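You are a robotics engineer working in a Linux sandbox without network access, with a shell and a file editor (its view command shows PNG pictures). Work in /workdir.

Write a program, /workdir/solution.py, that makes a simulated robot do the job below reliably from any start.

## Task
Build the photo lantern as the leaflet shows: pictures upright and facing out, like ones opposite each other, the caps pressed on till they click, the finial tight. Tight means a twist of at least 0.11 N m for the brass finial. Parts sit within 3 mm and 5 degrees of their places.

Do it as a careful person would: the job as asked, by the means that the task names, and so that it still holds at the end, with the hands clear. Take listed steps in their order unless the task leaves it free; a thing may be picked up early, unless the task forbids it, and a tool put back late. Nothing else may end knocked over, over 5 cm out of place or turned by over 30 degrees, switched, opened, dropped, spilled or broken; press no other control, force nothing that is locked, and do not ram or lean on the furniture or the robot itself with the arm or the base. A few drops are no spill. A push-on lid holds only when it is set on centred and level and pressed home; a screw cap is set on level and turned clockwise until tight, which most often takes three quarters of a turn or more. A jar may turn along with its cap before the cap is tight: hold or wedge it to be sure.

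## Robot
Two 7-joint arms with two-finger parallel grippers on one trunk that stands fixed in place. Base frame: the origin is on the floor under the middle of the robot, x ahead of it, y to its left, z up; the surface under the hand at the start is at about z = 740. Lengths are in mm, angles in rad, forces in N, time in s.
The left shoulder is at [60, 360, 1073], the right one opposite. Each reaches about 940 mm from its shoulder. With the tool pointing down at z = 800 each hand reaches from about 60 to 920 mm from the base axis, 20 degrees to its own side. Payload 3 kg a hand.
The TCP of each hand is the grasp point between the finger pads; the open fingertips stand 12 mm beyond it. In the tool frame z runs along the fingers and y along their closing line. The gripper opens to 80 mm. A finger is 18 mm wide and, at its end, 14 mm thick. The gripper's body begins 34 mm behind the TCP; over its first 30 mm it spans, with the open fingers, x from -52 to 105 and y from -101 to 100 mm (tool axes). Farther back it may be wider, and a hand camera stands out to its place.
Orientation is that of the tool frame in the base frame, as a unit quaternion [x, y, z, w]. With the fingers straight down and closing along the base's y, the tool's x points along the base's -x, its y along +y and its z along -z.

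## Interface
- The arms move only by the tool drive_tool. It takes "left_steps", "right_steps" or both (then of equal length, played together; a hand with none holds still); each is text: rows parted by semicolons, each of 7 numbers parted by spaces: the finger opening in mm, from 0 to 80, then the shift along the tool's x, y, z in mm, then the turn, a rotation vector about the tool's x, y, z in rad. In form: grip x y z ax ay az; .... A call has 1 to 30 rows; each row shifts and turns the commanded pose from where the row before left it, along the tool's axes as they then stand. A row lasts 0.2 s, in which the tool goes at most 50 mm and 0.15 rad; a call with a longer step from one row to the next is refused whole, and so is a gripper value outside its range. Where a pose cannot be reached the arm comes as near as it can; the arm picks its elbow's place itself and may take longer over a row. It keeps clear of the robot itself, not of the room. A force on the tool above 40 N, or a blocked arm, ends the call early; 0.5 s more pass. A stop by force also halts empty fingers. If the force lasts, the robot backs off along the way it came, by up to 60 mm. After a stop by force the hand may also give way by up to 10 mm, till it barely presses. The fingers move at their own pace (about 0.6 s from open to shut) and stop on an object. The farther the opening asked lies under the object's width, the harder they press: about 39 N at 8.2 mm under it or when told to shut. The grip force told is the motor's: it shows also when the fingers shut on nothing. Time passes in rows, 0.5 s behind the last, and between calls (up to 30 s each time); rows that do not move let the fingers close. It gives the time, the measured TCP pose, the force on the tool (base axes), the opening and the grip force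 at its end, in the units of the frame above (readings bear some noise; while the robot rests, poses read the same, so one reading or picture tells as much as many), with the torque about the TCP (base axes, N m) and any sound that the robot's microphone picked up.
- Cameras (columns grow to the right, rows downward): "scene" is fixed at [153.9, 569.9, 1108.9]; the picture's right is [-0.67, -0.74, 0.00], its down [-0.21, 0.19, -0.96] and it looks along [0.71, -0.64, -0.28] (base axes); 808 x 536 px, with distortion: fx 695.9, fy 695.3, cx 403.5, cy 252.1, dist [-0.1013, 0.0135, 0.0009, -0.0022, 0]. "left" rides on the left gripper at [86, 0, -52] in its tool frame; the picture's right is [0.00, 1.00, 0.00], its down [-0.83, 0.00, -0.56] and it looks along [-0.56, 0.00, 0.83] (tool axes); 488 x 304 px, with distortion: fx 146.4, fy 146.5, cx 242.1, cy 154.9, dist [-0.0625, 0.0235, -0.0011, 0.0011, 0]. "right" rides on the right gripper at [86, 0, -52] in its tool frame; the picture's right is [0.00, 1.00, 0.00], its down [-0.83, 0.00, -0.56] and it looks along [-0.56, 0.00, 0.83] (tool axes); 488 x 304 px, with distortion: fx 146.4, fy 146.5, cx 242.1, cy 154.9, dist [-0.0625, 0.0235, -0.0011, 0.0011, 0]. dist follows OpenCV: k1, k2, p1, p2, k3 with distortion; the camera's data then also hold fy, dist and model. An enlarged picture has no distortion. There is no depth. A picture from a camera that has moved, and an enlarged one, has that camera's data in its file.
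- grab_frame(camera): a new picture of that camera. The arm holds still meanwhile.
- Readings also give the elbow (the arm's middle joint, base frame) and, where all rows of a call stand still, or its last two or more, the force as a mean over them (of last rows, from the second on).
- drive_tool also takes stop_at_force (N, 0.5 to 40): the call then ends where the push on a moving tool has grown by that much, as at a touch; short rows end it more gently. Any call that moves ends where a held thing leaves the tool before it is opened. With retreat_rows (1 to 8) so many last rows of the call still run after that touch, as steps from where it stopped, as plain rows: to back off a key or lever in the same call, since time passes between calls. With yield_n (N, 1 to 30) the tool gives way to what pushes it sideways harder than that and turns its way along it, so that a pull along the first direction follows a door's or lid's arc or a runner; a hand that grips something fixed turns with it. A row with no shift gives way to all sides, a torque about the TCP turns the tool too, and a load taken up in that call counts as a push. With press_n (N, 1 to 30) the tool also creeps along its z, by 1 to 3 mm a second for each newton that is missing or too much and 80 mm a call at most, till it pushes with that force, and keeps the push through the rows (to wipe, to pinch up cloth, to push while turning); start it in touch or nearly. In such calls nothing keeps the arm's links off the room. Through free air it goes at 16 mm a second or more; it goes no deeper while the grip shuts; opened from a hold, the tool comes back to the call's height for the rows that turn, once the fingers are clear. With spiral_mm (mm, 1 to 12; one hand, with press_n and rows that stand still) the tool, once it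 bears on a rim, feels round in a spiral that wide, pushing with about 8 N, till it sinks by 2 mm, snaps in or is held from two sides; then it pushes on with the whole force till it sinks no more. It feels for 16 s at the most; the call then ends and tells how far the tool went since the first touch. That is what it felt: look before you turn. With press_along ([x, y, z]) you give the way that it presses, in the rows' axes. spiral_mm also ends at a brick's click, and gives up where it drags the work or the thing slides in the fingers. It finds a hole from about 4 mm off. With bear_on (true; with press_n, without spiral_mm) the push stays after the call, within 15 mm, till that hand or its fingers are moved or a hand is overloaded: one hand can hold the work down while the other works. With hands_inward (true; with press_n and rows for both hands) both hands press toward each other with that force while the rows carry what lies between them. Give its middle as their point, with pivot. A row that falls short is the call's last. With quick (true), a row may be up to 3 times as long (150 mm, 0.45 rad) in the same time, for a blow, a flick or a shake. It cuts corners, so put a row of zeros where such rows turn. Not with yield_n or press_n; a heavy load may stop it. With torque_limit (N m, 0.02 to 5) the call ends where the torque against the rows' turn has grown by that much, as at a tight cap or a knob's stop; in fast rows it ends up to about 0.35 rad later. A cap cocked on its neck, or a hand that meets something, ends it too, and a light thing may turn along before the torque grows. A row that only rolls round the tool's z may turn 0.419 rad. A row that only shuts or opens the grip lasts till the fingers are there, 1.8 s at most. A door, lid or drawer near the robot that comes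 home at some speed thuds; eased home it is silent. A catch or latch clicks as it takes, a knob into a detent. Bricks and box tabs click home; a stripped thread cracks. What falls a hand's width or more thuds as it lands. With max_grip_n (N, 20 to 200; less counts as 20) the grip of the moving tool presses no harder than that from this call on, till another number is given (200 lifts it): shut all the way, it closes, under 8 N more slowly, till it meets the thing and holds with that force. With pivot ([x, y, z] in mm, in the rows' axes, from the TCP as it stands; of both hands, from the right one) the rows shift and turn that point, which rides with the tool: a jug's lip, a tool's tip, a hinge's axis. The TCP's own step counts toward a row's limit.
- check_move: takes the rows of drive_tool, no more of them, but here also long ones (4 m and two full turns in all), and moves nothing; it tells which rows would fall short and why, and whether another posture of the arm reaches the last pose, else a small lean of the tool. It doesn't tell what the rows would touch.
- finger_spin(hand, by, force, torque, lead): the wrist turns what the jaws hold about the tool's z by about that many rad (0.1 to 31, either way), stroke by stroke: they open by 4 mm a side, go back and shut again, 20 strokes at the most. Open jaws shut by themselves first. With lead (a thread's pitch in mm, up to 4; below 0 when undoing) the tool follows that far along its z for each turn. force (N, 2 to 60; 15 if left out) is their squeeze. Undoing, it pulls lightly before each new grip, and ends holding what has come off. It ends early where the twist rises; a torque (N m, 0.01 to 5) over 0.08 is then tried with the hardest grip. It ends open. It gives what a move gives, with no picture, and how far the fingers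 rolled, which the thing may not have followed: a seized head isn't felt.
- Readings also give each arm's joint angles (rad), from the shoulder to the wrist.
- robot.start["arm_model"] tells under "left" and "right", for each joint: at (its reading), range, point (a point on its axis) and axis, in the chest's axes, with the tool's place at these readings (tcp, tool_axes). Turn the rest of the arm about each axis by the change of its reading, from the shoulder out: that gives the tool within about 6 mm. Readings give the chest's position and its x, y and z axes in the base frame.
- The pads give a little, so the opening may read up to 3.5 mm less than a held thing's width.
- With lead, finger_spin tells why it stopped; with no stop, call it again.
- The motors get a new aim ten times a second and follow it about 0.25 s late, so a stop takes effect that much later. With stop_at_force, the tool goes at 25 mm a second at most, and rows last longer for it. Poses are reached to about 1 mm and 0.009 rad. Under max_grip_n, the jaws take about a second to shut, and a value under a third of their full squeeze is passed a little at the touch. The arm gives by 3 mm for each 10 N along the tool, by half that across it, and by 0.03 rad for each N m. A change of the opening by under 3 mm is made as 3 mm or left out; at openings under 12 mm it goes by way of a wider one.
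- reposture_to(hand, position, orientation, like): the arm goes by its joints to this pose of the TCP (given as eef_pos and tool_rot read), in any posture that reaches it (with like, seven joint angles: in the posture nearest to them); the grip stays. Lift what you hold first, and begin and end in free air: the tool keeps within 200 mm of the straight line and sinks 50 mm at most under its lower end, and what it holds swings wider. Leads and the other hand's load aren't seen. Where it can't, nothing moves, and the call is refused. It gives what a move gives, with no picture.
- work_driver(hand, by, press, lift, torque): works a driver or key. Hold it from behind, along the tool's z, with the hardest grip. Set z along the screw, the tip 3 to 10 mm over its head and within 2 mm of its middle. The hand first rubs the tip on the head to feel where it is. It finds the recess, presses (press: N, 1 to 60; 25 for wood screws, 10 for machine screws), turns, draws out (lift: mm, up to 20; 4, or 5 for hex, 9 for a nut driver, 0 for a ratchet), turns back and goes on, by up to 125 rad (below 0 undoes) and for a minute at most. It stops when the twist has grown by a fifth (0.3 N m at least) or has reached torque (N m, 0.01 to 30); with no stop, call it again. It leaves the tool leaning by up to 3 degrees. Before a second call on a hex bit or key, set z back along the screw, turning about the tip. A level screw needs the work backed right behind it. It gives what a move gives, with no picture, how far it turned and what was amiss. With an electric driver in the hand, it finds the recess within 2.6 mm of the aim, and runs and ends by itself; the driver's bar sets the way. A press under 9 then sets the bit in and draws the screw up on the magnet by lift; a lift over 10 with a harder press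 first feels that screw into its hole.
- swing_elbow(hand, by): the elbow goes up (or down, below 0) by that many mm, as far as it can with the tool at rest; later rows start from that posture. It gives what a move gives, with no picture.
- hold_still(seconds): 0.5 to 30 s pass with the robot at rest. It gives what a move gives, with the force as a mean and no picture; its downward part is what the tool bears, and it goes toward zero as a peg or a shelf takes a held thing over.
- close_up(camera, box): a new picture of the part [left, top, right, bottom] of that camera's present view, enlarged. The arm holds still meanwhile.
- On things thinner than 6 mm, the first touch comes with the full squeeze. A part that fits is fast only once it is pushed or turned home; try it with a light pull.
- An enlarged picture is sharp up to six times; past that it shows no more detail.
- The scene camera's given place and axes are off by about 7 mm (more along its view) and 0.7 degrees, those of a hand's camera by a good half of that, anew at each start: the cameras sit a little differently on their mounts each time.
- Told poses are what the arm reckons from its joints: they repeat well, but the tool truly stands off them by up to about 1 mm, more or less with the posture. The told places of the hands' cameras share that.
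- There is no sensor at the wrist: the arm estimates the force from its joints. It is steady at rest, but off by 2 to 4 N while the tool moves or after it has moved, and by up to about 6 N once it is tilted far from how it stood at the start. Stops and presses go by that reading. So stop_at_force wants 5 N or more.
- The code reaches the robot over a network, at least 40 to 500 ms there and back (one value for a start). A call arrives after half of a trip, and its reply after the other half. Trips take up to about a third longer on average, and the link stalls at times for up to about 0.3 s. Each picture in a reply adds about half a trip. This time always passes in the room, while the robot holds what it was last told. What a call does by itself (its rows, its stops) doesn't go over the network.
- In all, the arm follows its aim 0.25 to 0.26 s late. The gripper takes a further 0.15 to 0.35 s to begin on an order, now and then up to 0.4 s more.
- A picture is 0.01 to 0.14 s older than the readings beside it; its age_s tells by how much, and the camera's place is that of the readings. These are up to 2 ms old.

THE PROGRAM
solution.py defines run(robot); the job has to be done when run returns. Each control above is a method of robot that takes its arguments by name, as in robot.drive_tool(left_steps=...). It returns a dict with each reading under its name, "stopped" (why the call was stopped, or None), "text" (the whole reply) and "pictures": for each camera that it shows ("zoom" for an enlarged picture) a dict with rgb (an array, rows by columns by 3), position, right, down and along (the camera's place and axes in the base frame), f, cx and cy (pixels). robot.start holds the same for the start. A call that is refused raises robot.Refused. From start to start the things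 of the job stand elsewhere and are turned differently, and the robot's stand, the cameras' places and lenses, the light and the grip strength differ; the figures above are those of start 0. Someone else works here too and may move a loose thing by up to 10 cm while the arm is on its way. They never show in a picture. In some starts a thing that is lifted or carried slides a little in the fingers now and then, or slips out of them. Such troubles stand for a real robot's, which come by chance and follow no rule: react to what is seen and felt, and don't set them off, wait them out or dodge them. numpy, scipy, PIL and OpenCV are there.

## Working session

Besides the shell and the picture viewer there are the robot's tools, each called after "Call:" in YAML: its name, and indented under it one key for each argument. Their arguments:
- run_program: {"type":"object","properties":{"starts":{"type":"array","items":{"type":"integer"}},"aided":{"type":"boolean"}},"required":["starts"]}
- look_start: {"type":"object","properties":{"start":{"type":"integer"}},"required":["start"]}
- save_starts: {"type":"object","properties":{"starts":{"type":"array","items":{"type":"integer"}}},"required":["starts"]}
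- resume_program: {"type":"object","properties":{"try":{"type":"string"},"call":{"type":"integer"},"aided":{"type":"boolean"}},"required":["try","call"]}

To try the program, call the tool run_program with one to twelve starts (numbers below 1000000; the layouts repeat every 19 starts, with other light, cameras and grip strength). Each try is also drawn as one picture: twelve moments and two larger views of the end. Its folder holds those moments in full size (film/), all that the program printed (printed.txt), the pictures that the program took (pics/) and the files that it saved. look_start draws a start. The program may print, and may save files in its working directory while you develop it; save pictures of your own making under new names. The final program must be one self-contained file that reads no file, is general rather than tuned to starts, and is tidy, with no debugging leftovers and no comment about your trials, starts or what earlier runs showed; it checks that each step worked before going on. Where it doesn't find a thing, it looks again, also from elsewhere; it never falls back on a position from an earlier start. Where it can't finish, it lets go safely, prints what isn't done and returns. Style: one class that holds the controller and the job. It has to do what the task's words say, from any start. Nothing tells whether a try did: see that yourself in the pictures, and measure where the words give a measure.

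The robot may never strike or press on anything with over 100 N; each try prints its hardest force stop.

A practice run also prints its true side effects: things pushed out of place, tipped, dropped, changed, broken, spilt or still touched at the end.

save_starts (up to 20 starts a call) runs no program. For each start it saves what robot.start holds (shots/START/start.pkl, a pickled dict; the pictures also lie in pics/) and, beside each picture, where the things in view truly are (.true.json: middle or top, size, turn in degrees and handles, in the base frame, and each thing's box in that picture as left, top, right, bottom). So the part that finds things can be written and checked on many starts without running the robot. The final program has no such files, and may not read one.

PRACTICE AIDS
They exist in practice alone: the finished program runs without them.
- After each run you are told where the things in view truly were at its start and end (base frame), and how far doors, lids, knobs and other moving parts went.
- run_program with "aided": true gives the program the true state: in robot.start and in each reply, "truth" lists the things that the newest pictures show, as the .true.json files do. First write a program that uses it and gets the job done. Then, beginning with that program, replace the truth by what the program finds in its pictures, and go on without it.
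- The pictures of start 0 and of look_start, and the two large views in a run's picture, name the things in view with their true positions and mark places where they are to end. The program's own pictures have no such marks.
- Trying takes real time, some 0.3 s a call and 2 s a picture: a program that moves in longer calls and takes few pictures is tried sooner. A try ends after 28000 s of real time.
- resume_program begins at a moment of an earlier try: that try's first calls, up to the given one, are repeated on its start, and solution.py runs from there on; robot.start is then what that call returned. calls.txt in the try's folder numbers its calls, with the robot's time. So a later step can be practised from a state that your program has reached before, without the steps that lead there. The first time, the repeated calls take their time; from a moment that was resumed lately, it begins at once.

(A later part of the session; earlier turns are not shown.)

```bash
cd /workdir/dev; sed -n 1,520p p5_job.py
```

```text
# ---------------------------------------------------------------- the job

GENTLE, FIRM = 20, 200


def part(count, seats, entry, height, width, folds, yaws=(0,), spots=((0, 0, 0),), spare=14, tilt=50, score=0.6,
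         rest=2.3, waist=None, topple=5, skew=90, squeeze=FIRM):
    """A kind of part.

    entry, rest: how far over its seat it first meets the lantern, and at most comes to rest.
    height, spots, yaws, tilt: where and how it is held; waist, skew: where, and how far askew, once it has fallen.
    folds: into how many like turns it falls. topple: from what lean it drops back on its foot.
    """
    return Record(**locals())


SIDES = [upright(0, 0, DECK, k * 90 * DEG) @ pose((-ROD, 0, 0)) for k in range(4)]
PANE = dict(entry=POST_TOP - DECK, height=84.5, width=2.4, folds=1, yaws=(90, -90), spare=10, score=0.55,
            spots=[(0, 0, 0), (0, -18, 0), (0, 18, 0)], waist=43)
KIT = {
    "base": part(1, [], 0, POST_TOP + 13, 5, 1, yaws=range(0, 360, 30), tilt=15, score=0.4),
    "rack": part(1, [], 0, 0, 0, 2),
    "light": part(1, [pose((0, 0, DECK))], 7.3, 20.5, 37.8, 24, waist=13, topple=55, squeeze=GENTLE),
    "tube": part(1, [pose((0, 0, DECK))], 7.3, 62, 56, 24, score=0.4, waist=55, topple=10, squeeze=GENTLE),
    "post": part(4, [pose((*at, POCKET_FLOOR)) for at in CORNERS], ROD_TOP - POCKET_FLOOR, 86, 18, 4, score=0.9,
                 waist=72, topple=3, skew=30),
    "dog": part(2, SIDES, **PANE),
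    "hills": part(2, SIDES, **PANE),
    "frame": part(1, [pose((0, 0, POST_TOP))], ROD_TOP - POST_TOP, 6.5, 25, 4, yaws=(90, -90),
                  spots=[(45.5, 0, 0), (45.5, 0, 6.5)]),
    "cap": part(4, [pose((*at, FRAME_TOP)) for at in CORNERS], ROD_TOP - FRAME_TOP, 14.5, 14.8, 24, rest=3.0,
                waist=9, topple=15),
    "roof": part(1, [pose((0, 0, FRAME_TOP - 7))], 7, 43.5, 21.6, 4, yaws=range(0, 90, 15), waist=41,
                 topple=50, skew=0),
    "finial": part(1, [pose((0, 0, NECK_TOP))], 8.2, 13.5, 24, 24, tilt=0, rest=7.2, waist=8, topple=38),
}
STEPS = ("light", "tube", "post", "dog", "hills", "frame", "cap", "roof", "finial")
PANES = ("dog", "hills")
TWO_ENDED = ("post", "tube")
HANDLES = ("frame", "post", *PANES, "cap", "base")
HOLDERS = {"rack": PANES, "board": ("post",)}
SLOTS = [upright(x, y, 0, yaw) for x in (-45, 45) for y in (-56, 56) for yaw in (0, math.pi)]
UPPER_ARM, FOREARM, FULL_STRETCH, WRIST_RADIUS = 326.6, 392.8, 712.0, 57.0
TABLE_EDGE, WALL = 550.0, -485.0
AWKWARD, OUT_OF_REACH = 12.0, 1000.0
MOUNT_SPREAD = np.array([4, 4, 6, 0.005, 0.005, 0.005])
SCENE_SPREAD = np.array([16, 16, 16, 0.012, 0.012, 0.012])
POSE_SPREAD = np.array([0.3, 0.3, 0.3, 0.0007, 0.0007, 0.0007])
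AIM_SCATTER = np.diag([0.4, 0.4, 0.4, 0.003, 0.003, 0.003]) ** 2
STILL = np.zeros(6)
first = operator.itemgetter(0)
Setback = RuntimeError


def item(kind, T):
    """A thing on the bench. Once built in, seat is its pose on the base and fast tells that it needs no more;
    a doubtful one needs a close look."""
    return Record(kind=kind, T=T, seat=None, fast=False, doubtful=False)


def make_plan(cost, hand, thing, take, put, grip):
    """How a thing is moved.

    take, grip: the tool's pose on it, as it stands and as it is counted once held; put: the tool's pose at the goal.
    host, seat, entry: what it goes into, where, and how deep; origin: where it is set down otherwise.
    """
    kit = KIT[thing.kind]
    return Record(cost=cost, hand=hand, thing=thing, take=inv(thing.T) @ take, put=put, grip=grip, hold=inv(grip),
                  host=None, seat=None, entry=kit.entry, origin=thing.T, edgewise=False,
                  opening=kit.width + kit.spare, widths=(max(kit.width - 5, 0.5), kit.width + 2))


def middle_of(thing):
    return place(thing.T, MIDDLES[thing.kind])


def has_fallen(thing):
    """Whether a thing has to be set up before it can be built in."""
    return bool(KIT[thing.kind].waist) and lean_of(thing.T) > (8 if thing.kind in PANES else 25) * DEG


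@contextlib.contextmanager
def supposing(things, poses):
    """For a while, count some things as having other poses."""
    before = [thing.T for thing in things]
    for thing, T in zip(things, poses):
        thing.T = T
    yield
    for thing, T in zip(things, before):
        thing.T = T


class LanternBuilder:
    """Finds the kit, then takes one part after the other, lines it up by eye and seats it by feel."""

    def __init__(self, robot):
        self.robot = robot
        self.state = dict(robot.start)
        self.lenses = {name: dict(picture, rgb=None, size=np.array(picture["rgb"].shape[1::-1]))
                       for name, picture in robot.start["pictures"].items()}
        self.mounts = {name: np.zeros(6) for name in self.lenses}
        self.scene_helps = False
        self.hands = []
        for name, side in (("left", 1), ("right", -1)):
            shoulder = np.add(robot.start["chest position"], robot.start["arm_model"][name]["point"][1])
            self.hands.append(Record(name=name, side=side, shoulder=shoulder, grip=80.0, load=None, hold=None,
                                     plan=None, calibrated=False))
            self.forget_aim(self.hands[-1])
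        self.table = 740.0
        self.things, self.underlays = [], []
        self.base = self.handled = None
        self.greys = {}
        self.drawn = set()
        self.failed = []
        self.remedies = []
        self.heard = ""

    # ------------------------------------------------------------ moving

    def call(self, control, **arguments):
        try:
            reply = getattr(self.robot, control)(**arguments)
        except self.robot.Refused as refusal:
            raise Setback(f"{control} was refused: {refusal}") from refusal
        self.state.update(reply)
        self.heard += str(reply.get("heard", ""))
        for hand in self.hands:
            if hand.load:
                hand.load.T = self.tool(hand) @ hand.hold
        return reply

    def read(self, hand, name):
        return self.state[f"{hand.name}_{name}"]

    def tool(self, hand):
        return pose(self.read(hand, "eef_pos"), Rotation.from_quat(self.read(hand, "tool_rot")).as_rotvec())

    def forget_aim(self, hand):
        hand.aim, hand.doubt = self.tool(hand), AIM_SCATTER.copy()

    def note_aim(self, hand, aim):
        """The joints stop in small steps round the commanded pose: a Kalman filter keeps track of the latter."""
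        carry = np.eye(6)
        carry[:3, 3:] = np.cross(np.eye(3), aim[:3, 3] - hand.aim[:3, 3]).T
        doubt = carry @ hand.doubt @ carry.T + 0.01 * AIM_SCATTER
        T = self.tool(hand)
        miss = np.r_[T[:3, 3] - aim[:3, 3], turn_of(T @ inv(aim))]
        if miss @ np.linalg.solve(doubt + AIM_SCATTER, miss) > 45:
            return self.forget_aim(hand)
        gain = doubt @ np.linalg.inv(doubt + AIM_SCATTER)
        fix = gain @ miss
        hand.aim, hand.doubt = pose(aim[:3, 3] + fix[:3], fix[3:]) @ pose(-aim[:3, 3]) @ aim, doubt - gain @ doubt

    def grips(self, plan):
        """Whether the fingers stand as wide as they do on the plan's thing."""
        return plan.widths[0] < self.read(plan.hand, "width") < plan.widths[1]

    def move(self, hand, control, /, **arguments):
        """A call that moves a hand; gives why it was stopped, or None."""
        reply = self.call(control, **arguments)
        stopped = reply["stopped"] or ("the arm touched something" if " leant on " in reply["text"] else None)
        if stopped:
            self.forget_aim(hand)
        if hand.load and not self.grips(hand.plan):
            hand.load, hand.plan.thing.doubtful = None, True
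            if hand.plan.host is self.base and self.off_seat(hand.plan, hand.plan.thing.T)[0] < 40:
                self.leave_in_seat(hand.plan)
            raise Setback(f"the {hand.plan.thing.kind} has slipped out")
        return stopped

    def drive(self, hand, rows, **options):
        """Play rows; gives why they were stopped, or None."""
        for start in range(0, len(rows), 30):
            some = rows[start:start + 30]
            text = ";".join(" ".join(f"{v:.6f}" for v in (hand.grip, *row)) for row in some)
            stopped = self.move(hand, "drive_tool", **{hand.name + "_steps": text}, **options)
            if stopped:
                return stopped
            if "press_n" in options:
                self.forget_aim(hand)
            elif np.any(some):
                self.note_aim(hand, functools.reduce(np.matmul, [pose(row[:3], row[3:]) for row in some], hand.aim))
        return None

    @staticmethod
    def rows_to(hand, path, step):
        """Rows that lead straight from pose to pose, at most step mm each."""
        T, rows = hand.aim, []
        for goal in path:
            distance, angle = gap(T, goal)
            n = max(1, math.ceil(distance / step), math.ceil(angle / 0.14))
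            shift, turn = (goal[:3, 3] - T[:3, 3]) / n, turn_of(inv(T) @ goal) / n
            for _ in range(n):
                rows.append((*(shift @ T[:3, :3]), *turn))
                T = pose(shift) @ T @ pose(turn=turn)
        return rows

    def go(self, hand, path, step=45.0, **options):
        return self.drive(hand, self.rows_to(hand, path, step) + [STILL] * (0 if options else 2), **options)

    def set_grip(self, hand, opening, squeeze=FIRM):
        hand.grip = min(80.0, opening)
        self.drive(hand, [STILL] * 2, max_grip_n=squeeze)

    def press(self, hand, force, rows, **options):
        """Push straight down with this force through some rows."""
        down = [float(v) for v in -UP @ self.tool(hand)[:3, :3]]
        self.drive(hand, rows, press_n=force, press_along=down, **options)

    @staticmethod
    def stretch(hand, T):
        """How far the wrist has to be from the shoulder for this tool pose."""
        away = T[:3, 3] - 207 * T[:3, 2] - hand.shoulder
        along = away @ T[:3, 2]
        return math.hypot(along, np.linalg.norm(away - along * T[:3, 2]) - 88)

    @staticmethod
    def forearm(hand, T, hub=None):
        """The forearm's axes (along, to its left, above it) at a tool pose, with the elbow up."""
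        fingers, away = T[:3, 2], T[:3, 3] - 207 * T[:3, 2] - hand.shoulder
        away = away - 88 * unit(away - (away @ fingers) * fingers) if hub is None else hub - hand.shoulder
        length = np.linalg.norm(away)
        corner = np.clip((length ** 2 + FOREARM ** 2 - UPPER_ARM ** 2) / (2 * length * FOREARM), -1, 1)
        pitch = math.asin(away[2] / length) - math.acos(corner) - 12 * DEG
        return (upright(0, 0, 0, math.atan2(away[1], away[0])) @ pose(turn=(0, -pitch, 0)))[:3, :3].T

    def bend(self, hand, T):
        """How far the tool has to point above the forearm's line; 0 if it points below."""
        along, _, above = self.forearm(hand, T) @ T[:3, 2]
        return math.acos(min(along, 1.0)) if above > 0 else 0.0

    def wrist(self, hand, T):
        """The middles of balls that cover the wrist, whose hub stands out to the right, and the forearm's end."""
        joint, hub = T[:3, 3] - 207 * T[:3, 2], None
        for _ in range(2):
            axes = self.forearm(hand, T, hub)
            _, left, above = axes @ T[:3, 2]
            aside = unit(np.array([0, above, -left]) @ axes) * (-1 if above > abs(left) else 1)
            hub = joint - 88 * np.cross(aside, T[:3, 2])
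        return np.vstack([joint, hub + np.array([(0, 0), (40, 0), (80, 0), (65, -70), (30, -140)]) @ (aside, axes[0])])

    @staticmethod
    def twist(hand, T):
        """The tool's heading, and how far that is from the middle of the last joint's range."""
        away = T[:3, 3] - hand.shoulder
        middle = math.atan2(away[1], away[0]) - hand.side * 45 * DEG
        off = wrap(math.atan2(-T[0, 1], T[1, 1]) - middle)
        return middle + off, off

    def drawn_in(self, hand, T, limit=FULL_STRETCH - 12):
        """The pose, drawn toward the shoulder as far as the arm's length and the leaflet ask, and off the wall."""
        back = pose((*(5 * unit(hand.shoulder[:2] - T[:2, 3])), 0))
        for _ in range(60):
            if self.stretch(hand, T) < limit and self.nearness(T, hand.grip, self.all_of("leaflet")) > 12:
                break
            T = back @ T
        rightmost = min(self.wrist(hand, T)[:, 1].min() + 10 - WRIST_RADIUS,
                        place(T, hand_corners(hand.grip))[:, 1].min() - 15)
        return pose((0, max(WALL - rightmost, 0), 0)) @ T

    def lifted(self, hand, T):
        """The pose, raised till the hand and its load pass over everything on the bench."""
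        points = hand_corners(hand.grip)
        if hand.load:
            points = np.vstack([points, place(hand.hold, SKINS[hand.load.kind])])
        tops = [place(thing.T, SKINS[thing.kind])[:, 2].max() for thing in self.lying_about() if thing.kind != "leaflet"]
        lowest = min(place(T, points)[:, 2].min(), self.wrist(hand, T)[:, 2].min() - WRIST_RADIUS)
        return raised(T, max(0.0, max(tops + [self.table + ROD_TOP]) + 18 - lowest))

    def posture(self, hand, T):
        """The joint angles that give a tool pose with the elbow up and the forearm rolled no more than need be."""
        def miss(angles):
            U = pose(model["tcp"], Rotation.from_matrix(np.transpose(model["tool_axes"])).as_rotvec())
            for point, axis, turn in list(zip(model["point"], model["axis"], angles - model["at"]))[::-1]:
                U = pose(point, np.multiply(axis, turn)) @ pose(np.negative(point)) @ U
            return np.r_[U[:3, 3] + chest - T[:3, 3], 300 * turn_of(inv(U) @ T), 20 * angles[2], 3 * angles[4]]

        model, chest = self.robot.start["arm_model"][hand.name], self.robot.start["chest position"]
        heading = math.atan2(*(T[:3, 3] - hand.shoulder)[1::-1])
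        limits = np.transpose(model["range"]) + [[0.05], [-0.05]]
        rough = (-hand.side * heading, 0.5, 0, 1.7, 0, 1.0, hand.side * (self.twist(hand, T)[0] - heading))
        return least_squares(miss, np.clip(rough, *limits), bounds=limits, xtol=1e-3).x

    def swing_to(self, hand, T):
        """Go to a pose by the joints, so that the elbow does not drift toward the wall."""
        stopped = self.move(hand, "reposture_to", hand=hand.name, position=T[:3, 3].tolist(),
                            orientation=Rotation.from_matrix(T[:3, :3]).as_quat().tolist(),
                            like=self.posture(hand, T).tolist())
        if stopped:
            raise Setback(f"stopped on the way: {stopped}")
        self.note_aim(hand, T)

    def travel(self, hand, goal):
        """Up, and across to just over goal, turning the way that the last joint allows."""
        ends = [self.lifted(hand, T) for T in (hand.aim, goal)]
        if gap(hand.aim, ends[0])[0] > 1 and self.go(hand, [self.drawn_in(hand, ends[0], FULL_STRETCH)]):
            raise Setback("the hand does not get up")
        if abs(self.read(hand, "width") - hand.grip) > 2 and not hand.load:
            self.set_grip(hand, hand.grip)
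        yaws = [self.twist(hand, T)[0] for T in ends]
        before, after = (pose(turn=(0, 0, -yaw))[:3, :3] @ T[:3, :3] for yaw, T in zip(yaws, ends))
        swing = Rotation.from_matrix(before.T @ after).as_rotvec()
        sweep = abs(yaws[1] - yaws[0]) * max(np.linalg.norm(T[:2, 2]) for T in ends) + np.linalg.norm(swing)
        n = 1 + int(max(gap(*ends)[0] / 180, sweep / 0.45, abs(yaws[1] - yaws[0])))
        for s in np.arange(1, n) / n:
            T = upright(*(ends[0][:3, 3] * (1 - s) + ends[1][:3, 3] * s), yaws[0] * (1 - s) + yaws[1] * s)
            T[:3, :3] = T[:3, :3] @ before @ pose(turn=swing * s)[:3, :3]
            self.swing_to(hand, self.drawn_in(hand, self.lifted(hand, T)))
        self.swing_to(hand, self.drawn_in(hand, ends[1], FULL_STRETCH - 3))

    def park(self, hand):
        rest = tool_pose((470, 330, self.table + 500) if hand.side > 0 else (600, -320, self.table + 400))
        if gap(self.tool(hand), rest)[0] > 20:
            self.travel(hand, rest)

    def other(self, hand):
        return self.hands[hand is self.hands[0]]

    def nearest_hand(self, at):
        return min(self.hands, key=lambda hand: math.dist(at, hand.shoulder))

    # ------------------------------------------------------------ looking

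    def lying_about(self):
        return [thing for thing in self.things if all(thing is not hand.load for hand in self.hands)]

    def snap(self, camera, points, margin=10.0):
        """An enlarged picture that takes in these points."""
        lens = self.lenses[camera]
        hand = next((hand for hand in self.hands if hand.name == camera), None)
        if hand:
            told = self.tool(hand) @ CAMERA_MOUNT
        else:
            told = pose(lens["position"])
            told[:3, :3] = np.array([lens[k] for k in ("right", "down", "along")]).T
        error = pose(self.mounts[camera][:3], self.mounts[camera][3:])
        local = place(inv(told @ error), np.reshape(points, (-1, 3)))
        depth = np.maximum(local[:, 2:], 20.0)
        ray = np.clip(local[:, :2] / depth, -1.7, 1.7)
        r2 = (ray ** 2).sum(axis=1, keepdims=True)
        pixels = (lens["cx"], lens["cy"]) + lens["f"] * ray * (1 + lens["dist"][0] * r2 + lens["dist"][1] * r2 ** 2)
        border = lens["f"] * margin / depth
        low, high = (np.clip(p, 0, lens["size"]) for p in ((pixels - border).min(axis=0), (pixels + border).max(axis=0)))
        half = lens["size"] / 2 * np.clip(((high - low) / lens["size"]).max(), 1 / 6, 0.62)
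        middle = np.clip((low + high) / 2, half, lens["size"] - half)
        picture = self.call("close_up", camera=camera, box=[int(v) for v in (*(middle - half), *(middle + half))])
        view = make_view(picture["pictures"]["zoom"], camera, self.read(hand, "eef_pos") if hand else None)
        view.T = view.told @ error
        view.opening = self.read(hand, "width") if hand else None
        view.hands = [(hand_shape(self.read(h, "width"), h is hand), self.tool(h)) for h in self.hands]
        return view

    def snap_thing(self, camera, thing, margin=10.0):
        return self.snap(camera, place(thing.T, SKINS[thing.kind][::5]), margin)

    def sight(self, view, thing, moves):
        """A thing as it should show in a view, with whatever may stand in its way."""
        eye, middle = view.T[:3, 3], thing.T[:3, 3]
        line = eye + np.outer(np.linspace(0, 1, 25), middle - eye)
        others = [(SHAPES[other.kind], other.T) for other in self.things if other is not thing
                  and np.linalg.norm(line - other.T[:3, 3], axis=1).min() < 190 and other.kind != "leaflet"]
        return sighting(view, SHAPES[thing.kind], thing.T, moves, others + view.hands)

    def shift_thing(self, thing, T):
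        """Note a thing's new pose; what is built on the base goes along with it."""
        if thing is self.base:
            for other in self.things:
                if other.seat is not None:
                    other.T = T @ inv(thing.T) @ other.T
        thing.T = T

    def locate(self, thing, views, reach, turn=0.12, rise=0.0, lean=0.0, slack=0.4, **scoring):
        """Fit a thing's pose to views, looking so far round its present one; gives the pose and its support."""
        spans = {0: (reach, reach / 8), 1: (reach, reach / 8)}
        leans = lean_of(thing.T) > 25 * DEG
        if KIT[thing.kind].folds <= 4 or leans:
            spans[5] = (turn, turn / 4)
        if rise > 2:
            spans[2] = (rise, rise / 4)
        frame = pose(middle_of(thing)) if leans else thing.T
        values = {"thing": np.zeros(6)}
        sightings = [self.sight(view, thing, [("thing", frame, 1)]) for view in views]
        vote(sightings, values, "thing", spans, 1.5 * reach + 30 * turn)
        sway = max(lean, 0.03 * (thing.kind in PANES and not leans))
        spread = [reach, reach, max(rise, 0.3), lean, sway, turn if 5 in spans else 0]
        radii = (6, 4, 2.5, 1.5, 1.2) if lean else (2.5, 1.5, 1.0, 0.7)
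        refine(sightings, values, {"thing": np.array(spread)}, radii, slack)
        self.judge(sightings, values)
        return moved(sightings[0], values), support_of(sightings, **scoring)

    def judge(self, sightings, values):
        return support_of(sightings)

    def survey(self, attempt, masked):
        """Colour plans of the bench from both sides, by the hands that are free, without the masked things."""
        free = [hand for hand in self.hands if not hand.load]
        masked = [*masked, *(hand.load for hand in self.hands if hand.load)]
        x, y = ((620, 190), (660, 260), (570, 130))[attempt % 3]
        plans = []
        for side in (1, -1):
            hand = max(free, key=lambda hand: hand.side * side)
            self.park(self.other(hand))
            hand.grip = 80.0
            across = side * y if hand.side == side else side * 40
            self.travel(hand, tool_pose((x, across, self.table + 290), tilt=12 * DEG))
            views = [self.snap(hand.name, [(ahead, across + aside, self.table + 20)], margin)
                     for ahead, margin in ((650, 135), (880, 135)) for aside in (-250, 0, 230)]
            plans.append(colour_plan(views, self.table, masked))
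            self.greys[hand.name] = plans[-1].grey
        return plans

    def pin_down(self, thing, views):
        """The best fit round a rough pose, begun anew from beside it while the support is poor."""
        rough, best = thing.T, (thing.T, -1.0)
        for yaw in (0, 30, -30) if thing.kind == "post" else (0,):
            for x, y in ((0, 0), (6, 0), (-6, 0), (0, 6), (0, -6)):
                thing.T = rough @ upright(x, y, 0, yaw * DEG)
                fit = self.locate(thing, views, 8, 0.2)
                if fit[1] > best[1] + 0.08:
                    best = fit
                if best[1] > 0.72 or thing.kind in ("cap", "finial"):
                    return best
        return best

    def find(self, kind, plans, count):
        """Add up to count things of a kind, at the best places in the plans that nothing else takes."""
        views = [view for plan in plans for view in plan.views]
        found = []
        for score, T in propose(plans, kind, count + 6):
            thing = item(kind, T)
            if score > KIT[kind].score and not self.taken(thing, found):
                thing.T, support = self.pin_down(thing, views)
                thing.merit = score + support * (kind not in ("cap", "finial"))
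                if (support > 0.5 or kind != "frame") and not self.taken(thing, found):
                    found.append(thing)
        self.things += sorted(found, key=lambda thing: -thing.merit)[:count]

    def behind_leaflet(self, T):
        spots = [place(inv(leaflet.T), T[:3, 3]) for leaflet in self.all_of("leaflet")]
        return any(x > -10 and abs(y) < 285 for x, y, _ in spots)

    def taken(self, thing, more):
        """Whether a thing's place is within another one, or behind the leaflet."""
        for other in self.loose("base", *STEPS) + self.built() + more:
            size = np.abs(SKINS[other.kind][:, :2]).max(axis=0) * (2 if other.kind == thing.kind else 1) + 6
            away = np.abs(place(inv(other.T), thing.T[:3, 3])[:2])
            away = away if KIT[other.kind].folds <= 4 else np.linalg.norm(away)
            if (away < size).all() and math.dist(middle_of(other)[:2], thing.T[:2, 3]) < np.linalg.norm(size) + 20:
                return True
        return self.behind_leaflet(thing.T)

    def find_base(self):
        """Look for the base where it was, then round about or all over the bench; gives the plans that show it."""
        base = self.base or item("base", np.eye(4))
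        known, spent = base.T, [thing for thing in self.loose(*STEPS) if not has_fallen(thing)]
        self.things = [thing for thing in self.things if all(thing is not other for other in spent)]
        for attempt in range(3):
            plans = self.survey(attempt, [])
            views = [view for plan in plans for view in plan.views]
            if self.base:
                near = [T for _, T in propose(plans, "base", 12) if math.dist(T[:2, 3], known[:2, 3]) < 130]
                places = [known] + [upright(*T[:3, 3], yaw_of(known) + yaw * DEG)
                                    for T in near + [known] for yaw in (0, 12, -12, 24, -24, 36, -36, 45)]
            else:
                places = [T for score, T in propose(plans, "base", 4) if score > KIT["base"].score]
            best = (known, 0.5)
            for T in places:
                if best[1] < 0.8 or not self.base:
                    self.shift_thing(base, T)
                    best = max(best, self.locate(base, views, 8), key=lambda fit: fit[1])
            self.shift_thing(base, best[0])
            if best[1] > 0.5:
                self.things += [] if self.base else [base]
                self.base = base
                return plans
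        raise Setback("the base is not to be seen")

    def find_leaflet(self, plans):
        places = [T for _, T in propose(plans, "leaflet", 6) if T[0, 3] > self.base.T[0, 3] + 50]
        if places and not self.all_of("leaflet"):
            self.things.append(item("leaflet", places[0] @ pose(turn=(0, LEAFLET_LEAN, 0))))

    def take_stock(self):
        """Find the base and every part that is still loose."""
        known = [thing for thing in self.loose(*STEPS) if not thing.doubtful and lean_of(thing.T) < 0.06]
        anew = not self.all_of(*STEPS)
        plans = self.find_base()
        if self.built():
            masked = self.built() + [hand.load for hand in self.hands if hand.load]
            plans = [colour_plan(plan.views, self.table, masked) for plan in plans]
        for attempt in (1, 2, None) if anew else (None,):
            for kind in ("frame", "roof", "tube", "light", "dog", "hills", "post", "finial", "cap"):
                if self.missing(kind):
                    self.find(kind, plans, self.missing(kind))
            if attempt is None or not any(self.missing(kind) for kind in STEPS):
                break
            plans = self.survey(attempt, [])
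        for thing in self.loose(*STEPS):
            thing.doubtful = not anew and not any(
                other.kind == thing.kind and np.linalg.norm(other.T[:3, 3] - thing.T[:3, 3]) < 6 for other in known)
        self.note_holders([view for plan in plans for view in plan.views])

    def note_holders(self, views):
        """The rack, the board and the frame's strips lie under their parts, or else where these were."""
        self.underlays = self.underlays or [item("frame", frame.T) for frame in self.loose("frame")]
        panes, posts = self.loose(*PANES), [thing for thing in self.loose("post") if not thing.doubtful]
        if len(posts) == 4 or not self.all_of("board"):
            self.things = [thing for thing in self.things if thing.kind != "board"]
            self.things += [item("board", upright(*post.T[:3, 3], yaw_of(post.T))) for post in posts]
        if len(panes) == 4 or panes and not self.all_of("rack"):
            middle = np.mean([pane.T[:3, 3] for pane in panes], axis=0)
            self.things = [thing for thing in self.things if thing.kind != "rack"]
            self.things.append(item("rack", upright(*middle, np.median([yaw_of(pane.T) for pane in panes]))))
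        for rack in self.all_of("rack"):
            rack.T = self.trace(rack, views)

    def trace(self, rack, views):
        """Where the rack is: near its last place, or else within a hand's width of that; its last place if unseen."""
        T, support = self.locate(rack, views, 12)
        for x, y in itertools.product((0, -60, 60), repeat=2):
```

```bash
cd /workdir/dev; sed -n 520,1020p p5_job.py
```

```text
        for x, y in itertools.product((0, -60, 60), repeat=2):
            if support > 0.5:
                break
            T = pose((x, y, 0)) @ rack.T
            for reach, turn in ((45, 0.25), (12, 0.12)):
                with supposing([rack], [T]):
                    T, support = self.locate(rack, views, reach, turn)
        return T if support > 0.5 else rack.T

    def examine(self, guess):
        """Look closely from several sides at where a thing is guessed to be, and note what lies there, if anything."""
        kind, at = guess.kind, middle_of(guess)
        hand = self.nearest_hand(at)
        self.park(self.other(hand))
        hand.grip, views = 80.0, []
        sides, margin = ((50, -20, -90, -160), 40) if kind in PANES else ((50, -20, -90), 22)
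        for yaw in math.atan2(*(at - hand.shoulder)[1::-1]) + hand.side * np.array(sides) * DEG:
            spot = place(upright(*at[:2], self.table, yaw), (-30, 0, 160))
            self.travel(hand, self.drawn_in(hand, tool_pose(spot, yaw)))
            views.append(self.snap(hand.name, (*at[:2], self.table + 20), np.ptp(SKINS[kind], axis=0).max() / 2 + margin))
        thing = (self.make_out_pane if kind in PANES else self.make_out)(guess, views)
        if thing and all(math.dist(middle_of(thing), middle_of(other)) > 10 for other in self.all_of(*STEPS)):
            self.things.append(thing)

    def make_out_pane(self, guess, views):
        """Try the guess and the rack's slots; else it may lie any way: search for it by colour. None if none fits."""
        kind, at = guess.kind, middle_of(guess)
        for view in views:
            free = unmasked(view, self.all_of("leaflet", "light", "tube", *PANES))
            maps = colours(view.rgb / self.greys[view.camera])
            view.maps = {name: cv2.GaussianBlur(share * free, (0, 0), 2) for name, share in maps.items()}
        slots = [rack.T @ slot for rack, slot in self.free_slots(guess) if math.dist((rack.T @ slot)[:2, 3], at[:2]) < 50]
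        rough, best = search_pane(kind, views, at, self.table), (None, 0.55)
        for T in [guess.T, *slots[::2], rough, spun(kind, rough, (math.pi / 2, 0, 0))]:
            for reach in (10, 3) if best[1] < 0.75 else ():
                T, support = self.locate(item(kind, T), views, reach, 0.12, min(reach, 6), 0.1, 0.7, unseen=50)
                best = max(best, (T, support), key=lambda found: found[1])
        if best[0] is None:
            return None
        kind, T = tell_pane(item(kind, (self.handled or guess).T), best[0], views)
        return item(kind, self.on_table(kind, T) if place(T, MIDDLES[kind])[2] < self.table + 3 else T)

    def free_slots(self, thing):
        """The rack's slots that nothing else takes up or lies across, as (rack, slot)."""
        others = [other for other in self.lying_about() if other is not thing and other.kind != "rack"]
        tree = KDTree(np.vstack([place(other.T, SKINS[other.kind]) for other in others]))
        return [(rack, slot) for rack in self.all_of("rack") for slot in SLOTS
                if tree.query(place(rack.T @ slot, SKINS["pane"]))[0].min() > 8]

    def make_out(self, guess, views):
        """Try the guess, the ways that a thing rests on the table or a holder, then propped up; None if none fits."""
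        def fit(T, reach, rise):
            return self.locate(item(kind, T), views, reach, 0.2, rise, 0.1, 0.7, unseen=50)

        kind, at = guess.kind, middle_of(guess)
        best = max((None, 0.52), fit(fit(guess.T, 10, 2)[0], 3, 3), key=lambda found: found[1])
        for floors, leans in (((0, 12), RESTS[kind][1]), ((0,), (12, 25, 45, 65, 78))):
            fits = [fit(upright(*at[:2], self.table + floor, yaw * DEG) @ resting(kind, lean), 16, 2)
                    for floor, lean in itertools.product(floors, leans) if best[1] < 0.68
                    for yaw in range(0, 360 if lean % 180 else 90 if KIT[kind].folds <= 4 else 1, 22)]
            for rough in sorted(fits, key=lambda found: -found[1])[:4]:
                closer = fit(rough[0], 8, 8)
                best = max(best, fit(closer[0], 3, 3), closer, rough, key=lambda found: found[1])
        if best[0] is None:
            return None
        return item(kind, spun(kind, best[0], (math.pi * (kind in TWO_ENDED and best[0][2, 2] < 0), 0, 0)))

    def seek(self, kind):
        """Look closely at a kind's doubtful things, and search the bench for its missing ones."""
        doubtful = [thing for thing in self.loose(kind) if thing.doubtful]
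        self.things = [thing for thing in self.things if all(thing is not other for other in doubtful)]
        for thing in doubtful:
            self.examine(thing)
        tried = []
        for attempt in range(3):
            if not self.missing(kind):
                return
            plans = self.survey(attempt, [thing for thing in self.things if thing.kind not in HOLDERS])
            places = [(score, T @ resting(kind, lean)) for lean in RESTS[kind][1]
                      for score, T in propose(plans, kind, 3, fallen_look(kind, lean))]
            for _, T in sorted(places, key=lambda found: -found[0]):
                guess = item(kind, T)
                fresh = all(math.dist(middle_of(guess)[:2], at) > 16 for at in tried) and not self.behind_leaflet(T)
                if self.missing(kind) and fresh and len(tried) < 2 * attempt + 2:
                    tried.append(middle_of(guess)[:2])
                    self.examine(guess)

    def all_of(self, *kinds):
        return [thing for thing in self.things if thing.kind in kinds]

    def loose(self, *kinds):
        return [thing for thing in self.lying_about() if thing.kind in kinds and thing.seat is None]

    def standing(self, kind):
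        return [thing for thing in self.loose(kind) if not has_fallen(thing)]

    def built(self):
        return [thing for thing in self.things if thing.seat is not None]

    def missing(self, kind):
        return max(KIT[kind].count - len(self.all_of(kind)), 0)

    # ------------------------------------------------------------ learning how the cameras sit

    def calibrate_on_fingers(self, hand):
        sightings = []
        for opening in (40, 80):
            self.set_grip(hand, opening)
            self.call("hold_still", seconds=0.5)
            for side in (1, -1):
                view = self.snap(hand.name, place(self.tool(hand), (0, side * (opening / 2 + 5), 0)), 26)
                sightings.append(sighting(view, finger_marks(view.opening), view.tool, [("mount", view.told, -1)]))
        values = {"mount": np.zeros(6)}
        for s in sightings:
            s.view.T = s.view.told
        vote(sightings, values, "mount", {0: (12.8, 0.8), 1: (12.8, 0.8), 2: (19.5, 1.5)}, 22)
        refine(sightings, values, {"mount": MOUNT_SPREAD}, (2, 1.5, 1, 0.6))
        if self.judge(sightings, values) < 0.7:
            raise Setback(f"the {hand.name} camera does not show the fingers")
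        self.mounts[hand.name] = values["mount"]
        return sightings

    def calibrate_on_base(self, hand, sightings):
        """Views of the base from four sides tell how the camera is turned on its mount."""
        self.park(self.other(hand))
        values, spreads = {"mount": self.mounts[hand.name].copy(), "base": np.zeros(6)}, {"mount": MOUNT_SPREAD}
        spreads["base"] = np.array([3, 3, 3, 0, 0, 0.02])
        sightings, base = list(sightings), self.base.T
        for n, (x, y, yaw, tilt) in enumerate([(-100, 0, 0, 28), (-70, -20, 50, 10), (-40, 30, 0, 0), (-30, 70, -85, 5)]):
            at = base[:3, 3] + (x, y * hand.side, 225)
            self.travel(hand, self.drawn_in(hand, tool_pose(at, yaw * hand.side * DEG, tilt * DEG)))
            views = [self.snap_thing(hand.name, self.base, 4), self.snap(hand.name, base[:3, 3] + 64 * UP, 45)]
            T, support = self.locate(self.base, views, 6, 0.04)
            if support < 0.75 or gap(T, base)[0] > (4 if n else 9):
                raise Setback("the base has moved")
            base = self.base.T = T if n == 0 else base
            values[n], spreads[n] = np.zeros(6), POSE_SPREAD
            for view in views:
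                view.T = view.told
                moves = [("base", base, 1), (n, pose(view.tool[:3, 3]), -1), ("mount", view.told, -1)]
                sightings.append(sighting(view, SHAPES["base"], base, moves, view.hands))
        refine(sightings, values, spreads, (3, 2, 1.5, 1, 0.8))
        self.judge(sightings[-2:], values)
        self.mounts[hand.name] = values["mount"]
        self.base.T = base @ pose(values["base"][:3], values["base"][3:])
        self.table = self.base.T[2, 3]

    def calibrate_scene(self):
        views = [self.snap_thing("scene", self.base, 30)]
        values = {"mount": np.zeros(6)}
        sightings = [self.sight(view, self.base, [("mount", view.told, -1)]) for view in views]
        vote(sightings, values, "mount", {0: (32, 0.8), 1: (32, 0.8)}, 45)
        refine(sightings, values, {"mount": SCENE_SPREAD}, (4, 3, 2, 1.5, 1, 0.7))
        self.mounts["scene"] = values["mount"]
        self.scene_helps = self.judge(sightings, values) > 0.55

    def get_ready(self):
        """Calibrate what cameras still need it, then find the kit."""
        fresh = [hand for hand in self.hands if not hand.calibrated]
        for hand in fresh:
            self.travel(hand, tool_pose((620, 190 * hand.side, self.table + 290), tilt=12 * DEG))
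        fingers = {hand.name: self.calibrate_on_fingers(hand) for hand in fresh}
        if fresh:
            self.find_leaflet(self.find_base())
        for hand in fresh[::-1]:
            self.calibrate_on_base(hand, fingers[hand.name])
            hand.calibrated = True
        self.take_stock()
        if not self.scene_helps and not self.built():
            self.park(self.hands[0])
            self.calibrate_scene()

    # ------------------------------------------------------------ choosing a hand and a grip

    @staticmethod
    def nearness(T, opening, things):
        """How near the hand comes to these things on its way straight down to T."""
        back = inv(T)
        points = [place(back @ thing.T, SKINS[thing.kind]) for thing in things
                  if np.linalg.norm(thing.T[:3, 3] - T[:3, 3]) < (700 if thing.kind == "leaflet" else 330)]
        points = np.vstack(points + [np.zeros((0, 3))])
        x, y, z = points.T
        near = (np.abs(x - 28) < 100 + 130 * abs(T[2, 0])) & (np.abs(y) < 122) & (z < 32)
        return box_distance(hand_boxes(opening), points[near], -T[2, :3])

    def wrist_room(self, hand, T, things):
        """How near the wrist comes to these things, the table and the wall on the right."""
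        balls = self.wrist(hand, T)
        room = min(balls[:, 2].min() - self.table, balls[:, 1].min() - WALL + 10)
        for thing in things if balls[:, 2].min() < self.table + 260 else ():
            room = min(room, cdist(balls, place(thing.T, SKINS[thing.kind][::3])).min() - 12)
        return room - WRIST_RADIUS

    def clearance(self, hand, T, opening, things):
        """How near hand and wrist come to these things, the table, the wall and what lies at the bench's left end."""
        x, y, z = place(T, hand_corners(opening)).T
        left_end = np.maximum(max(WORK_Y[1], T[1, 3] + 30) - y, z - self.table - 90)
        room = min(z.min() - self.table + 2, y.min() - WORK_Y[0], left_end.min(), self.wrist_room(hand, T, things))
        return min(room, self.nearness(T, opening, things)) if room > 0 else room

    def strain(self, hand, T, rise):
        """How awkward a tool pose is for the arm, with the way straight up from it; infinite out of reach."""
        stretch = max(self.stretch(hand, raised(T, h)) for h in (0, rise))
        twist = abs(self.twist(hand, T)[1]) / DEG
        if stretch > FULL_STRETCH or twist > 152 or T[2, 2] > -0.45:
            return math.inf
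        bend = self.bend(hand, T) / DEG
        cost = (max(stretch - 685, 0) / 14) ** 2 + (max(twist - 90, 0) / 45) ** 2 + (max(bend - 12, 0) / 8) ** 2
        return cost + (stretch + twist) / 400 if bend < 30 else math.inf

    def easiest_of(self, hand, ways, opening, things, rise):
        """The least awkward of some (cost, tool pose) that keeps clear of things, as (effort, tool pose)."""
        best = (math.inf, None)
        for cost, tool in sorted(((cost + self.strain(hand, tool, rise), tool) for cost, tool in ways),
                                 key=first):
            if cost >= best[0]:
                break
            room = self.clearance(hand, tool, opening, things)
            cost += max(9 - room, 0) ** 2 / 16 if room > 1 else math.inf
            cost += 8 * sum((np.abs(tool - T) < (0.13, 0.13, 0.13, 8)).all() for T in self.failed)
            if cost < best[0]:
                best = (cost, tool)
        return best

    def easiest(self, hand, thing, T, grip, rise, leans=(0,)):
        """The least awkward of the like ways to put the tool to a thing at T."""
        kit = KIT[thing.kind]
        things = [other for other in self.things
                  if other is not thing and not (thing is self.base and other.seat is not None)]
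        ways = [(abs(lean) * 0.6, T @ pose(turn=(0, 0, 2 * math.pi * k / kit.folds)) @ grip @ pose(turn=(lean * DEG, 0, 0)))
                for lean, k in itertools.product(leans, range(kit.folds))]
        return self.easiest_of(hand, ways, kit.width + kit.spare, things, rise)

    def plan(self, things, goals, spots=None):
        """For each goal and thing, the best free hand and grip to take the thing and put it there."""
        kit = KIT[things[0].kind]
        spots = spots or kit.spots
        leans = range(-18, 19) if things[0].kind in PANES else (0,)
        plans = [[Record(cost=math.inf) for _ in things] for _ in goals]
        for tilt in sorted(range(-kit.tilt, kit.tilt + 1, 5), key=abs):
            for hand, yaw, spot in itertools.product(self.hands, kit.yaws, spots):
                cost = (tilt / 20) ** 2 + (0.5 if spot != spots[0] else 0)
                grip = raised(tool_pose(spot, yaw * DEG, tilt * DEG), kit.height + finger_depth(tilt) - FINGER_TIP)
                taking = functools.cache(lambda i: self.easiest(hand, things[i], things[i].T, grip, 30, leans))
                for goal, row in zip(goals, plans):
                    if hand.load or cost + 3 >= max(plan.cost for plan in row):
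                        continue
                    effort, put = self.easiest(hand, things[0], goal, grip, kit.entry + 10)
                    for i, thing in enumerate(things):
                        if cost + effort + 1.5 < row[i].cost and cost + effort + taking(i)[0] < row[i].cost:
                            row[i] = make_plan(cost + effort + taking(i)[0], hand, thing, taking(i)[1], put, grip)
        return plans

    def handle(self, thing, goal, spots=None):
        plan = self.plan([thing], [goal], spots)[0][0]
        if plan.cost == math.inf:
            raise Setback(f"no grip reaches the {thing.kind}")
        return plan

    def free_seats(self, kind):
        """The sets of seats that the loose things of a kind may still go to."""
        built = self.built()
        if kind not in PANES:
            return [[seat for seat in KIT[kind].seats
                     if not any(thing.kind == kind and gap(thing.seat, seat)[0] < 1 for thing in built)]]
        sets = []
        for pair in (SIDES[0::2], SIDES[1::2]):
            there = {i: thing.kind for thing in built if thing.kind in PANES
                     for i, seat in enumerate(pair) if gap(thing.seat, seat)[0] < 1}
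            if set(there.values()) <= {kind} and len(there) == sum(thing.kind == kind for thing in built):
                sets.append([seat for i, seat in enumerate(pair) if i not in there])
        return sets

    def share_out(self, kind, seats):
        """Plans that pair the loose things of a kind with these seats: as many as can be, at the least effort."""
        loose = self.standing(kind)
        if not loose:
            raise Setback(f"no standing {kind} is to be seen")
        plans = self.plan(loose, [self.base.T @ seat for seat in seats])
        for seat, row in zip(seats, plans):
            for plan in row:
                plan.host, plan.seat, plan.cost = self.base, seat, min(plan.cost, OUT_OF_REACH)
        return [plans[i][k] for i, k in zip(*linear_sum_assignment([[plan.cost for plan in row] for row in plans]))]

    def allot(self, kind):
        """The least effort to build in what is loose of a kind, with the plans for that."""
        options = []
        for n, seats in enumerate(self.free_seats(kind)):
            plans = self.share_out(kind, seats)
            later = []
            if kind == "dog" and len(seats) == 2 and self.standing("hills"):
                later = self.share_out("hills", SIDES[1 - n::2])
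            options.append((sum(plan.cost for plan in plans + later) + 6 * n, plans + later))
        return min(options, key=first)

    def choose(self, kind):
        """The plan for the next standing thing of a kind, if there is one: the far seats come first."""
        if not self.standing(kind):
            return None
        effort, plans = self.allot(kind)
        if max(plan.cost for plan in plans) > AWKWARD and self.draw_in(kind, effort):
            effort, plans = self.allot(kind)
        plans = [plan for plan in plans if plan.cost < OUT_OF_REACH and plan.thing.kind == kind]
        return max(plans, key=lambda plan: (self.base.T @ plan.seat)[0, 3], default=None)

    # ------------------------------------------------------------ taking a part

    def follow(self, plan, views, reach):
        """Look at the thing that is to be taken; gives the tool pose that takes it."""
        thing, before = plan.thing, plan.thing.T @ plan.take
        views.append(self.snap_thing(plan.hand.name, thing, reach + 4))
        T, support = self.locate(thing, views, reach, 0.015 * reach, slack=0.7, blind=None)
        if support is None:
            return before
        if support < 0.6:
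            T, support = max((T, support), self.locate(thing, views, 2, 0.03, slack=0.7), key=lambda fit: fit[1])
        if support < 0.5:
            thing.doubtful = True
            raise Setback(f"the {thing.kind} is not where it was")
        if thing.kind in PANES and not plan.edgewise:
            top = place(T, (0, 0, KIT[thing.kind].height))
            T = upright(*top[:2], T[2, 3], yaw_of(T))
        self.shift_thing(thing, T)
        return T @ plan.take

    def reach_for(self, plan):
        """Put the open fingers round a thing, looking at it on the way."""
        hand, thing = plan.hand, plan.thing
        self.park(self.other(hand))
        self.handled, hand.grip = thing, plan.opening
        goal, views = thing.T @ plan.take, []
        if thing.kind in PANES and not plan.edgewise:
            self.travel(hand, pose(-80 * thing.T[:3, 0]) @ goal)
            goal = self.follow(plan, views, 8)
        self.travel(hand, goal)
        goal = self.follow(plan, views, 4 if views else 8)
        over = place(thing.T, SKINS[thing.kind])[:, 2].max() - goal[2, 3] + 22
        stopped = self.go(hand, [raised(goal, max(over, 12))], 30, stop_at_force=15)
        if not stopped:
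            goal = self.follow(plan, views, 4)
            stopped = self.straddle(plan, goal) if plan.edgewise else self.go(hand, [goal], 12, stop_at_force=9)
        if stopped or gap(self.tool(hand), goal)[0] > 4 and not plan.edgewise:
            raise Setback(f"the hand does not get down to the {thing.kind}")

    def straddle(self, plan, goal):
        """A pane is nearly as wide as the open fingers: one goes down and nudges it along while the other follows.

        Tells whether they were stopped short.
        """
        hand, T, across = plan.hand, plan.thing.T, goal[:3, 1]
        for nudge in self.free_shifts([plan.thing], 5, math.atan2(across[1], across[0]) / DEG + np.array([0, 180])):
            across = -np.sign(nudge @ across) * across
        normal = -np.sign(T[:3, 0] @ goal[:3, 2]) * T[:3, 0]
        hinge = goal[:3, 3] + 40 * across - normal * (normal @ (goal - T)[:3, 3])
        stages = ((3, -6, 0.06), (3, 1.7, 0.06), (-1.2, 1.7, 0.06), (-3.2, 1.7, 0), (-3.6, 6, 0))
        path = [pose(hinge + aside * across - depth * normal, roll * np.cross(normal, across)) @ pose(-hinge) @ goal
                for aside, depth, roll in stages]
        for leg, step, force in ((path[:1], 12, 9), (path[1:4], 1.0, 13), (path[4:], 1.2, 7)):
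            if self.go(hand, leg, step, stop_at_force=force):
                break
        depth = normal @ (goal - self.tool(hand))[:3, 3]
        plan.hold = pose(depth * normal @ goal[:3, :3]) @ inv(plan.grip)
        return depth < 0.6 or gap(self.tool(hand), goal)[1] > 0.035

    def grasp(self, plan):
        """Close the fingers on a thing; a grip that fails is shunned in later plans."""
        self.failed.append(plan.thing.T @ plan.take)
        self.reach_for(plan)
        self.set_grip(plan.hand, 0, GENTLE if plan.edgewise else KIT[plan.thing.kind].squeeze)
        if not self.grips(plan):
            plan.thing.doubtful = True
            raise Setback(f"the fingers missed the {plan.thing.kind}")
        self.failed.pop()

    def take(self, plan):
        hand = plan.hand
        self.grasp(plan)
        hand.load, hand.hold, hand.plan = plan.thing, plan.hold, plan
        if self.go(hand, [raised(hand.aim, 20)], 5):
            raise Setback(f"the {plan.thing.kind} does not come up")

    def let_go(self, plan):
        hand = plan.hand
        hand.load = None
        self.set_grip(hand, KIT[plan.thing.kind].width + 10 if plan.host is self.base else plan.opening)
        self.go(hand, [raised(hand.aim, 30)], 15)

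    # ------------------------------------------------------------ drawing near what is out of reach

    def footprint(self, things):
        points = np.vstack([place(thing.T, SKINS[thing.kind]) for thing in things])
        return points[points[:, 2] < self.table + 30, :2]

    def free_shifts(self, movers, distance, headings):
        """The shifts of this length that keep some things on the table and no nearer than 6 mm or now to others."""
        own = self.footprint(movers)
        shifts = [distance * np.array([math.cos(a * DEG), math.sin(a * DEG), 0]) for a in headings]
        shifts = [shift for shift in shifts if shift[0] > -1 or np.percentile(own[:, 0], 20) + shift[0] > TABLE_EDGE + 10]
        for other in self.lying_about() + self.underlays:
            if all(other is not mover for mover in movers):
                tree = KDTree(self.footprint([other]))
                paths = [own + np.linspace(0, 1, 11)[:, None, None] * shift[:2] for shift in shifts]
                touches = [np.isfinite(tree.query(path, distance_upper_bound=6)[0]).sum(axis=1) for path in paths]
                shifts = [shift for shift, touch in zip(shifts, touches) if touch.max() <= 1.15 * touch[0]]
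        return shifts

    def lantern(self):
        """The base and what is built on it, beginning with what it is best pulled by."""
        return sorted([self.base] + self.built(), key=lambda thing: (*HANDLES, thing.kind).index(thing.kind))

    def drag(self, movers, shift):
        """Pull things along the bench by the first of them that a hand can take; the base by its foremost rod."""
        rod = [(*max(CORNERS, key=lambda at: self.base.T[:3, :2] @ at @ shift), 0)]
        plans = (self.plan([thing], [thing.T], rod if thing is self.base else None)[0][0] for thing in movers
                 if thing.kind in HANDLES and (thing.fast or thing.seat is None))
        plan = next((plan for plan in plans if plan.cost < math.inf), None)
        if not plan:
            raise Setback("no grip reaches what is to be pulled")
        self.grasp(plan)
        self.go(plan.hand, [pose(shift) @ plan.hand.aim], 4, stop_at_force=25)
        self.let_go(plan)
        for mover in movers:
            mover.T = pose(shift) @ mover.T
        self.take_stock()

    def draw_in(self, kind, effort):
        """Pull a kind's holder or else the base a little nearer, if that eases the reach; tells whether it did."""
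        groups = {}
        shoulder = self.nearest_hand(middle_of(self.standing(kind)[0])).shoulder
        for holder, kinds in HOLDERS.items():
            if kind in kinds and holder not in self.drawn:
                held = [thing for kind in kinds for thing in self.standing(kind)]
                hardest = max(held, key=lambda thing: math.dist(thing.T[:3, 3], shoulder))
                groups[holder] = sorted(held, key=lambda thing: gap(thing.T, hardest.T)[0] or math.inf)
                groups[holder] += self.all_of(holder)
        if effort > OUT_OF_REACH - 1:
            groups["base"] = self.lantern()
        best = (effort - 4, None, None)
        for distance in (22, 40, 70, 105):
            for name, movers in groups.items():
                if distance <= 40 or name == "base" and best[0] > OUT_OF_REACH - 9:
                    for shift in self.free_shifts(movers, distance, range(120, 241, 30)):
                        with supposing(movers, [pose(shift) @ mover.T for mover in movers]):
                            cost = self.allot(kind)[0] + 0.1 * distance + 3 * (name == "base")
                        best = min(best, (cost, name, shift), key=first)
        _, name, shift = best
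        if name:
            self.drag(groups[name], shift)
            self.drawn.add(name)
        return bool(name)

    # ------------------------------------------------------------ setting up what has fallen over

    def room_round(self, spots, thing):
        """How much room a thing would have round it at these places; low neighbours matter less."""
        room = np.full(len(spots), 120.0)
        for other in self.things + self.underlays:
            if other is not thing:
                points = place(other.T, SKINS[other.kind])
                away = KDTree(points[:, :2]).query(spots)[0]
                spare = np.maximum(away - np.linalg.norm(np.ptp(SKINS[thing.kind], axis=0)) / 2, 0)
                room = np.minimum(room, away + 2 * spare * (points[:, 2].max() < self.table + 40))
        return room

    def free_spots(self, hand, thing):
        """Four places on the table, handy for this arm, with most room round them."""
        spots = np.array([(x, y * hand.side) for x in range(620, 741, 20) for y in range(-140, 361, 20)], float)
        room = self.room_round(spots, thing)
        merit = room - 0.08 * np.linalg.norm(spots - (660, 220 * hand.side), axis=1)
        merit[room < max(45, np.linalg.norm(np.ptp(SKINS[thing.kind], axis=0)) / 2)] = -np.inf
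        best = []
        while len(best) < 4 and merit.max() > -np.inf:
            best.append(spots[merit.argmax()])
            merit[np.linalg.norm(spots - best[-1], axis=1) < 60] = -np.inf
        return best

    @staticmethod
    def over_floor(at, floor, yaw, tilt):
        """The tool at a place, or as much over it as the fingers need; yaw and tilt in degrees."""
        return tool_pose((*at[:2], max(at[2], floor + finger_depth(tilt) + 1.5)), yaw * DEG, tilt * DEG)

    def ways_to_set_up(self, thing):
        """Ways to take a fallen thing and to tilt the tool afterwards, as (cost, tool pose, opening, later tilts).

        Taken across its axis, it is turned toward upright: so far that it drops on its foot, or else onto
        its side. Where it lies too close to something for that, it is taken askew or short, and only moved.
        """
        kit, points, tilts = KIT[thing.kind], SKINS[thing.kind], range(-60, 61, 5)
        floor = place(thing.T, points)[:, 2].min()
        ends = [thing.T] + [thing.T @ pose(2 * MIDDLES[thing.kind], (math.pi, 0, 0))] * (thing.kind in TWO_ENDED)
        for T, skew, tilt in itertools.product(ends, range(0, 360, 15), tilts):
            lean, yaw = lean_of(T) / DEG, heading_of(T) / DEG + skew
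            if has_fallen(thing) and (skew % 180 == 0 or lean > 170):
                left = {last: abs(lean + (last - tilt) * (1 if skew == 180 else -1)) for last in tilts}
                later = {last: left[last] / 4 if left[last] <= kit.topple else 25 + abs(left[last] - 90) / 2
                         for last in tilts}
                take = self.over_floor(place(T, (0, 0, kit.waist)), floor, yaw, tilt)
                for narrow in (0, 7):
                    yield (tilt / 40) ** 2 + narrow / 2, take, min(80.0, np.ptp(points[:, 1]) + kit.spare - narrow), later
            if T is thing.T and tilt % 10 == 0 and (abs(wrap(skew, 180)) <= kit.skew or not has_fallen(thing)):
                take = self.over_floor(place(T, (0, 0, points[:, 2].mean())), floor, yaw, tilt)
```

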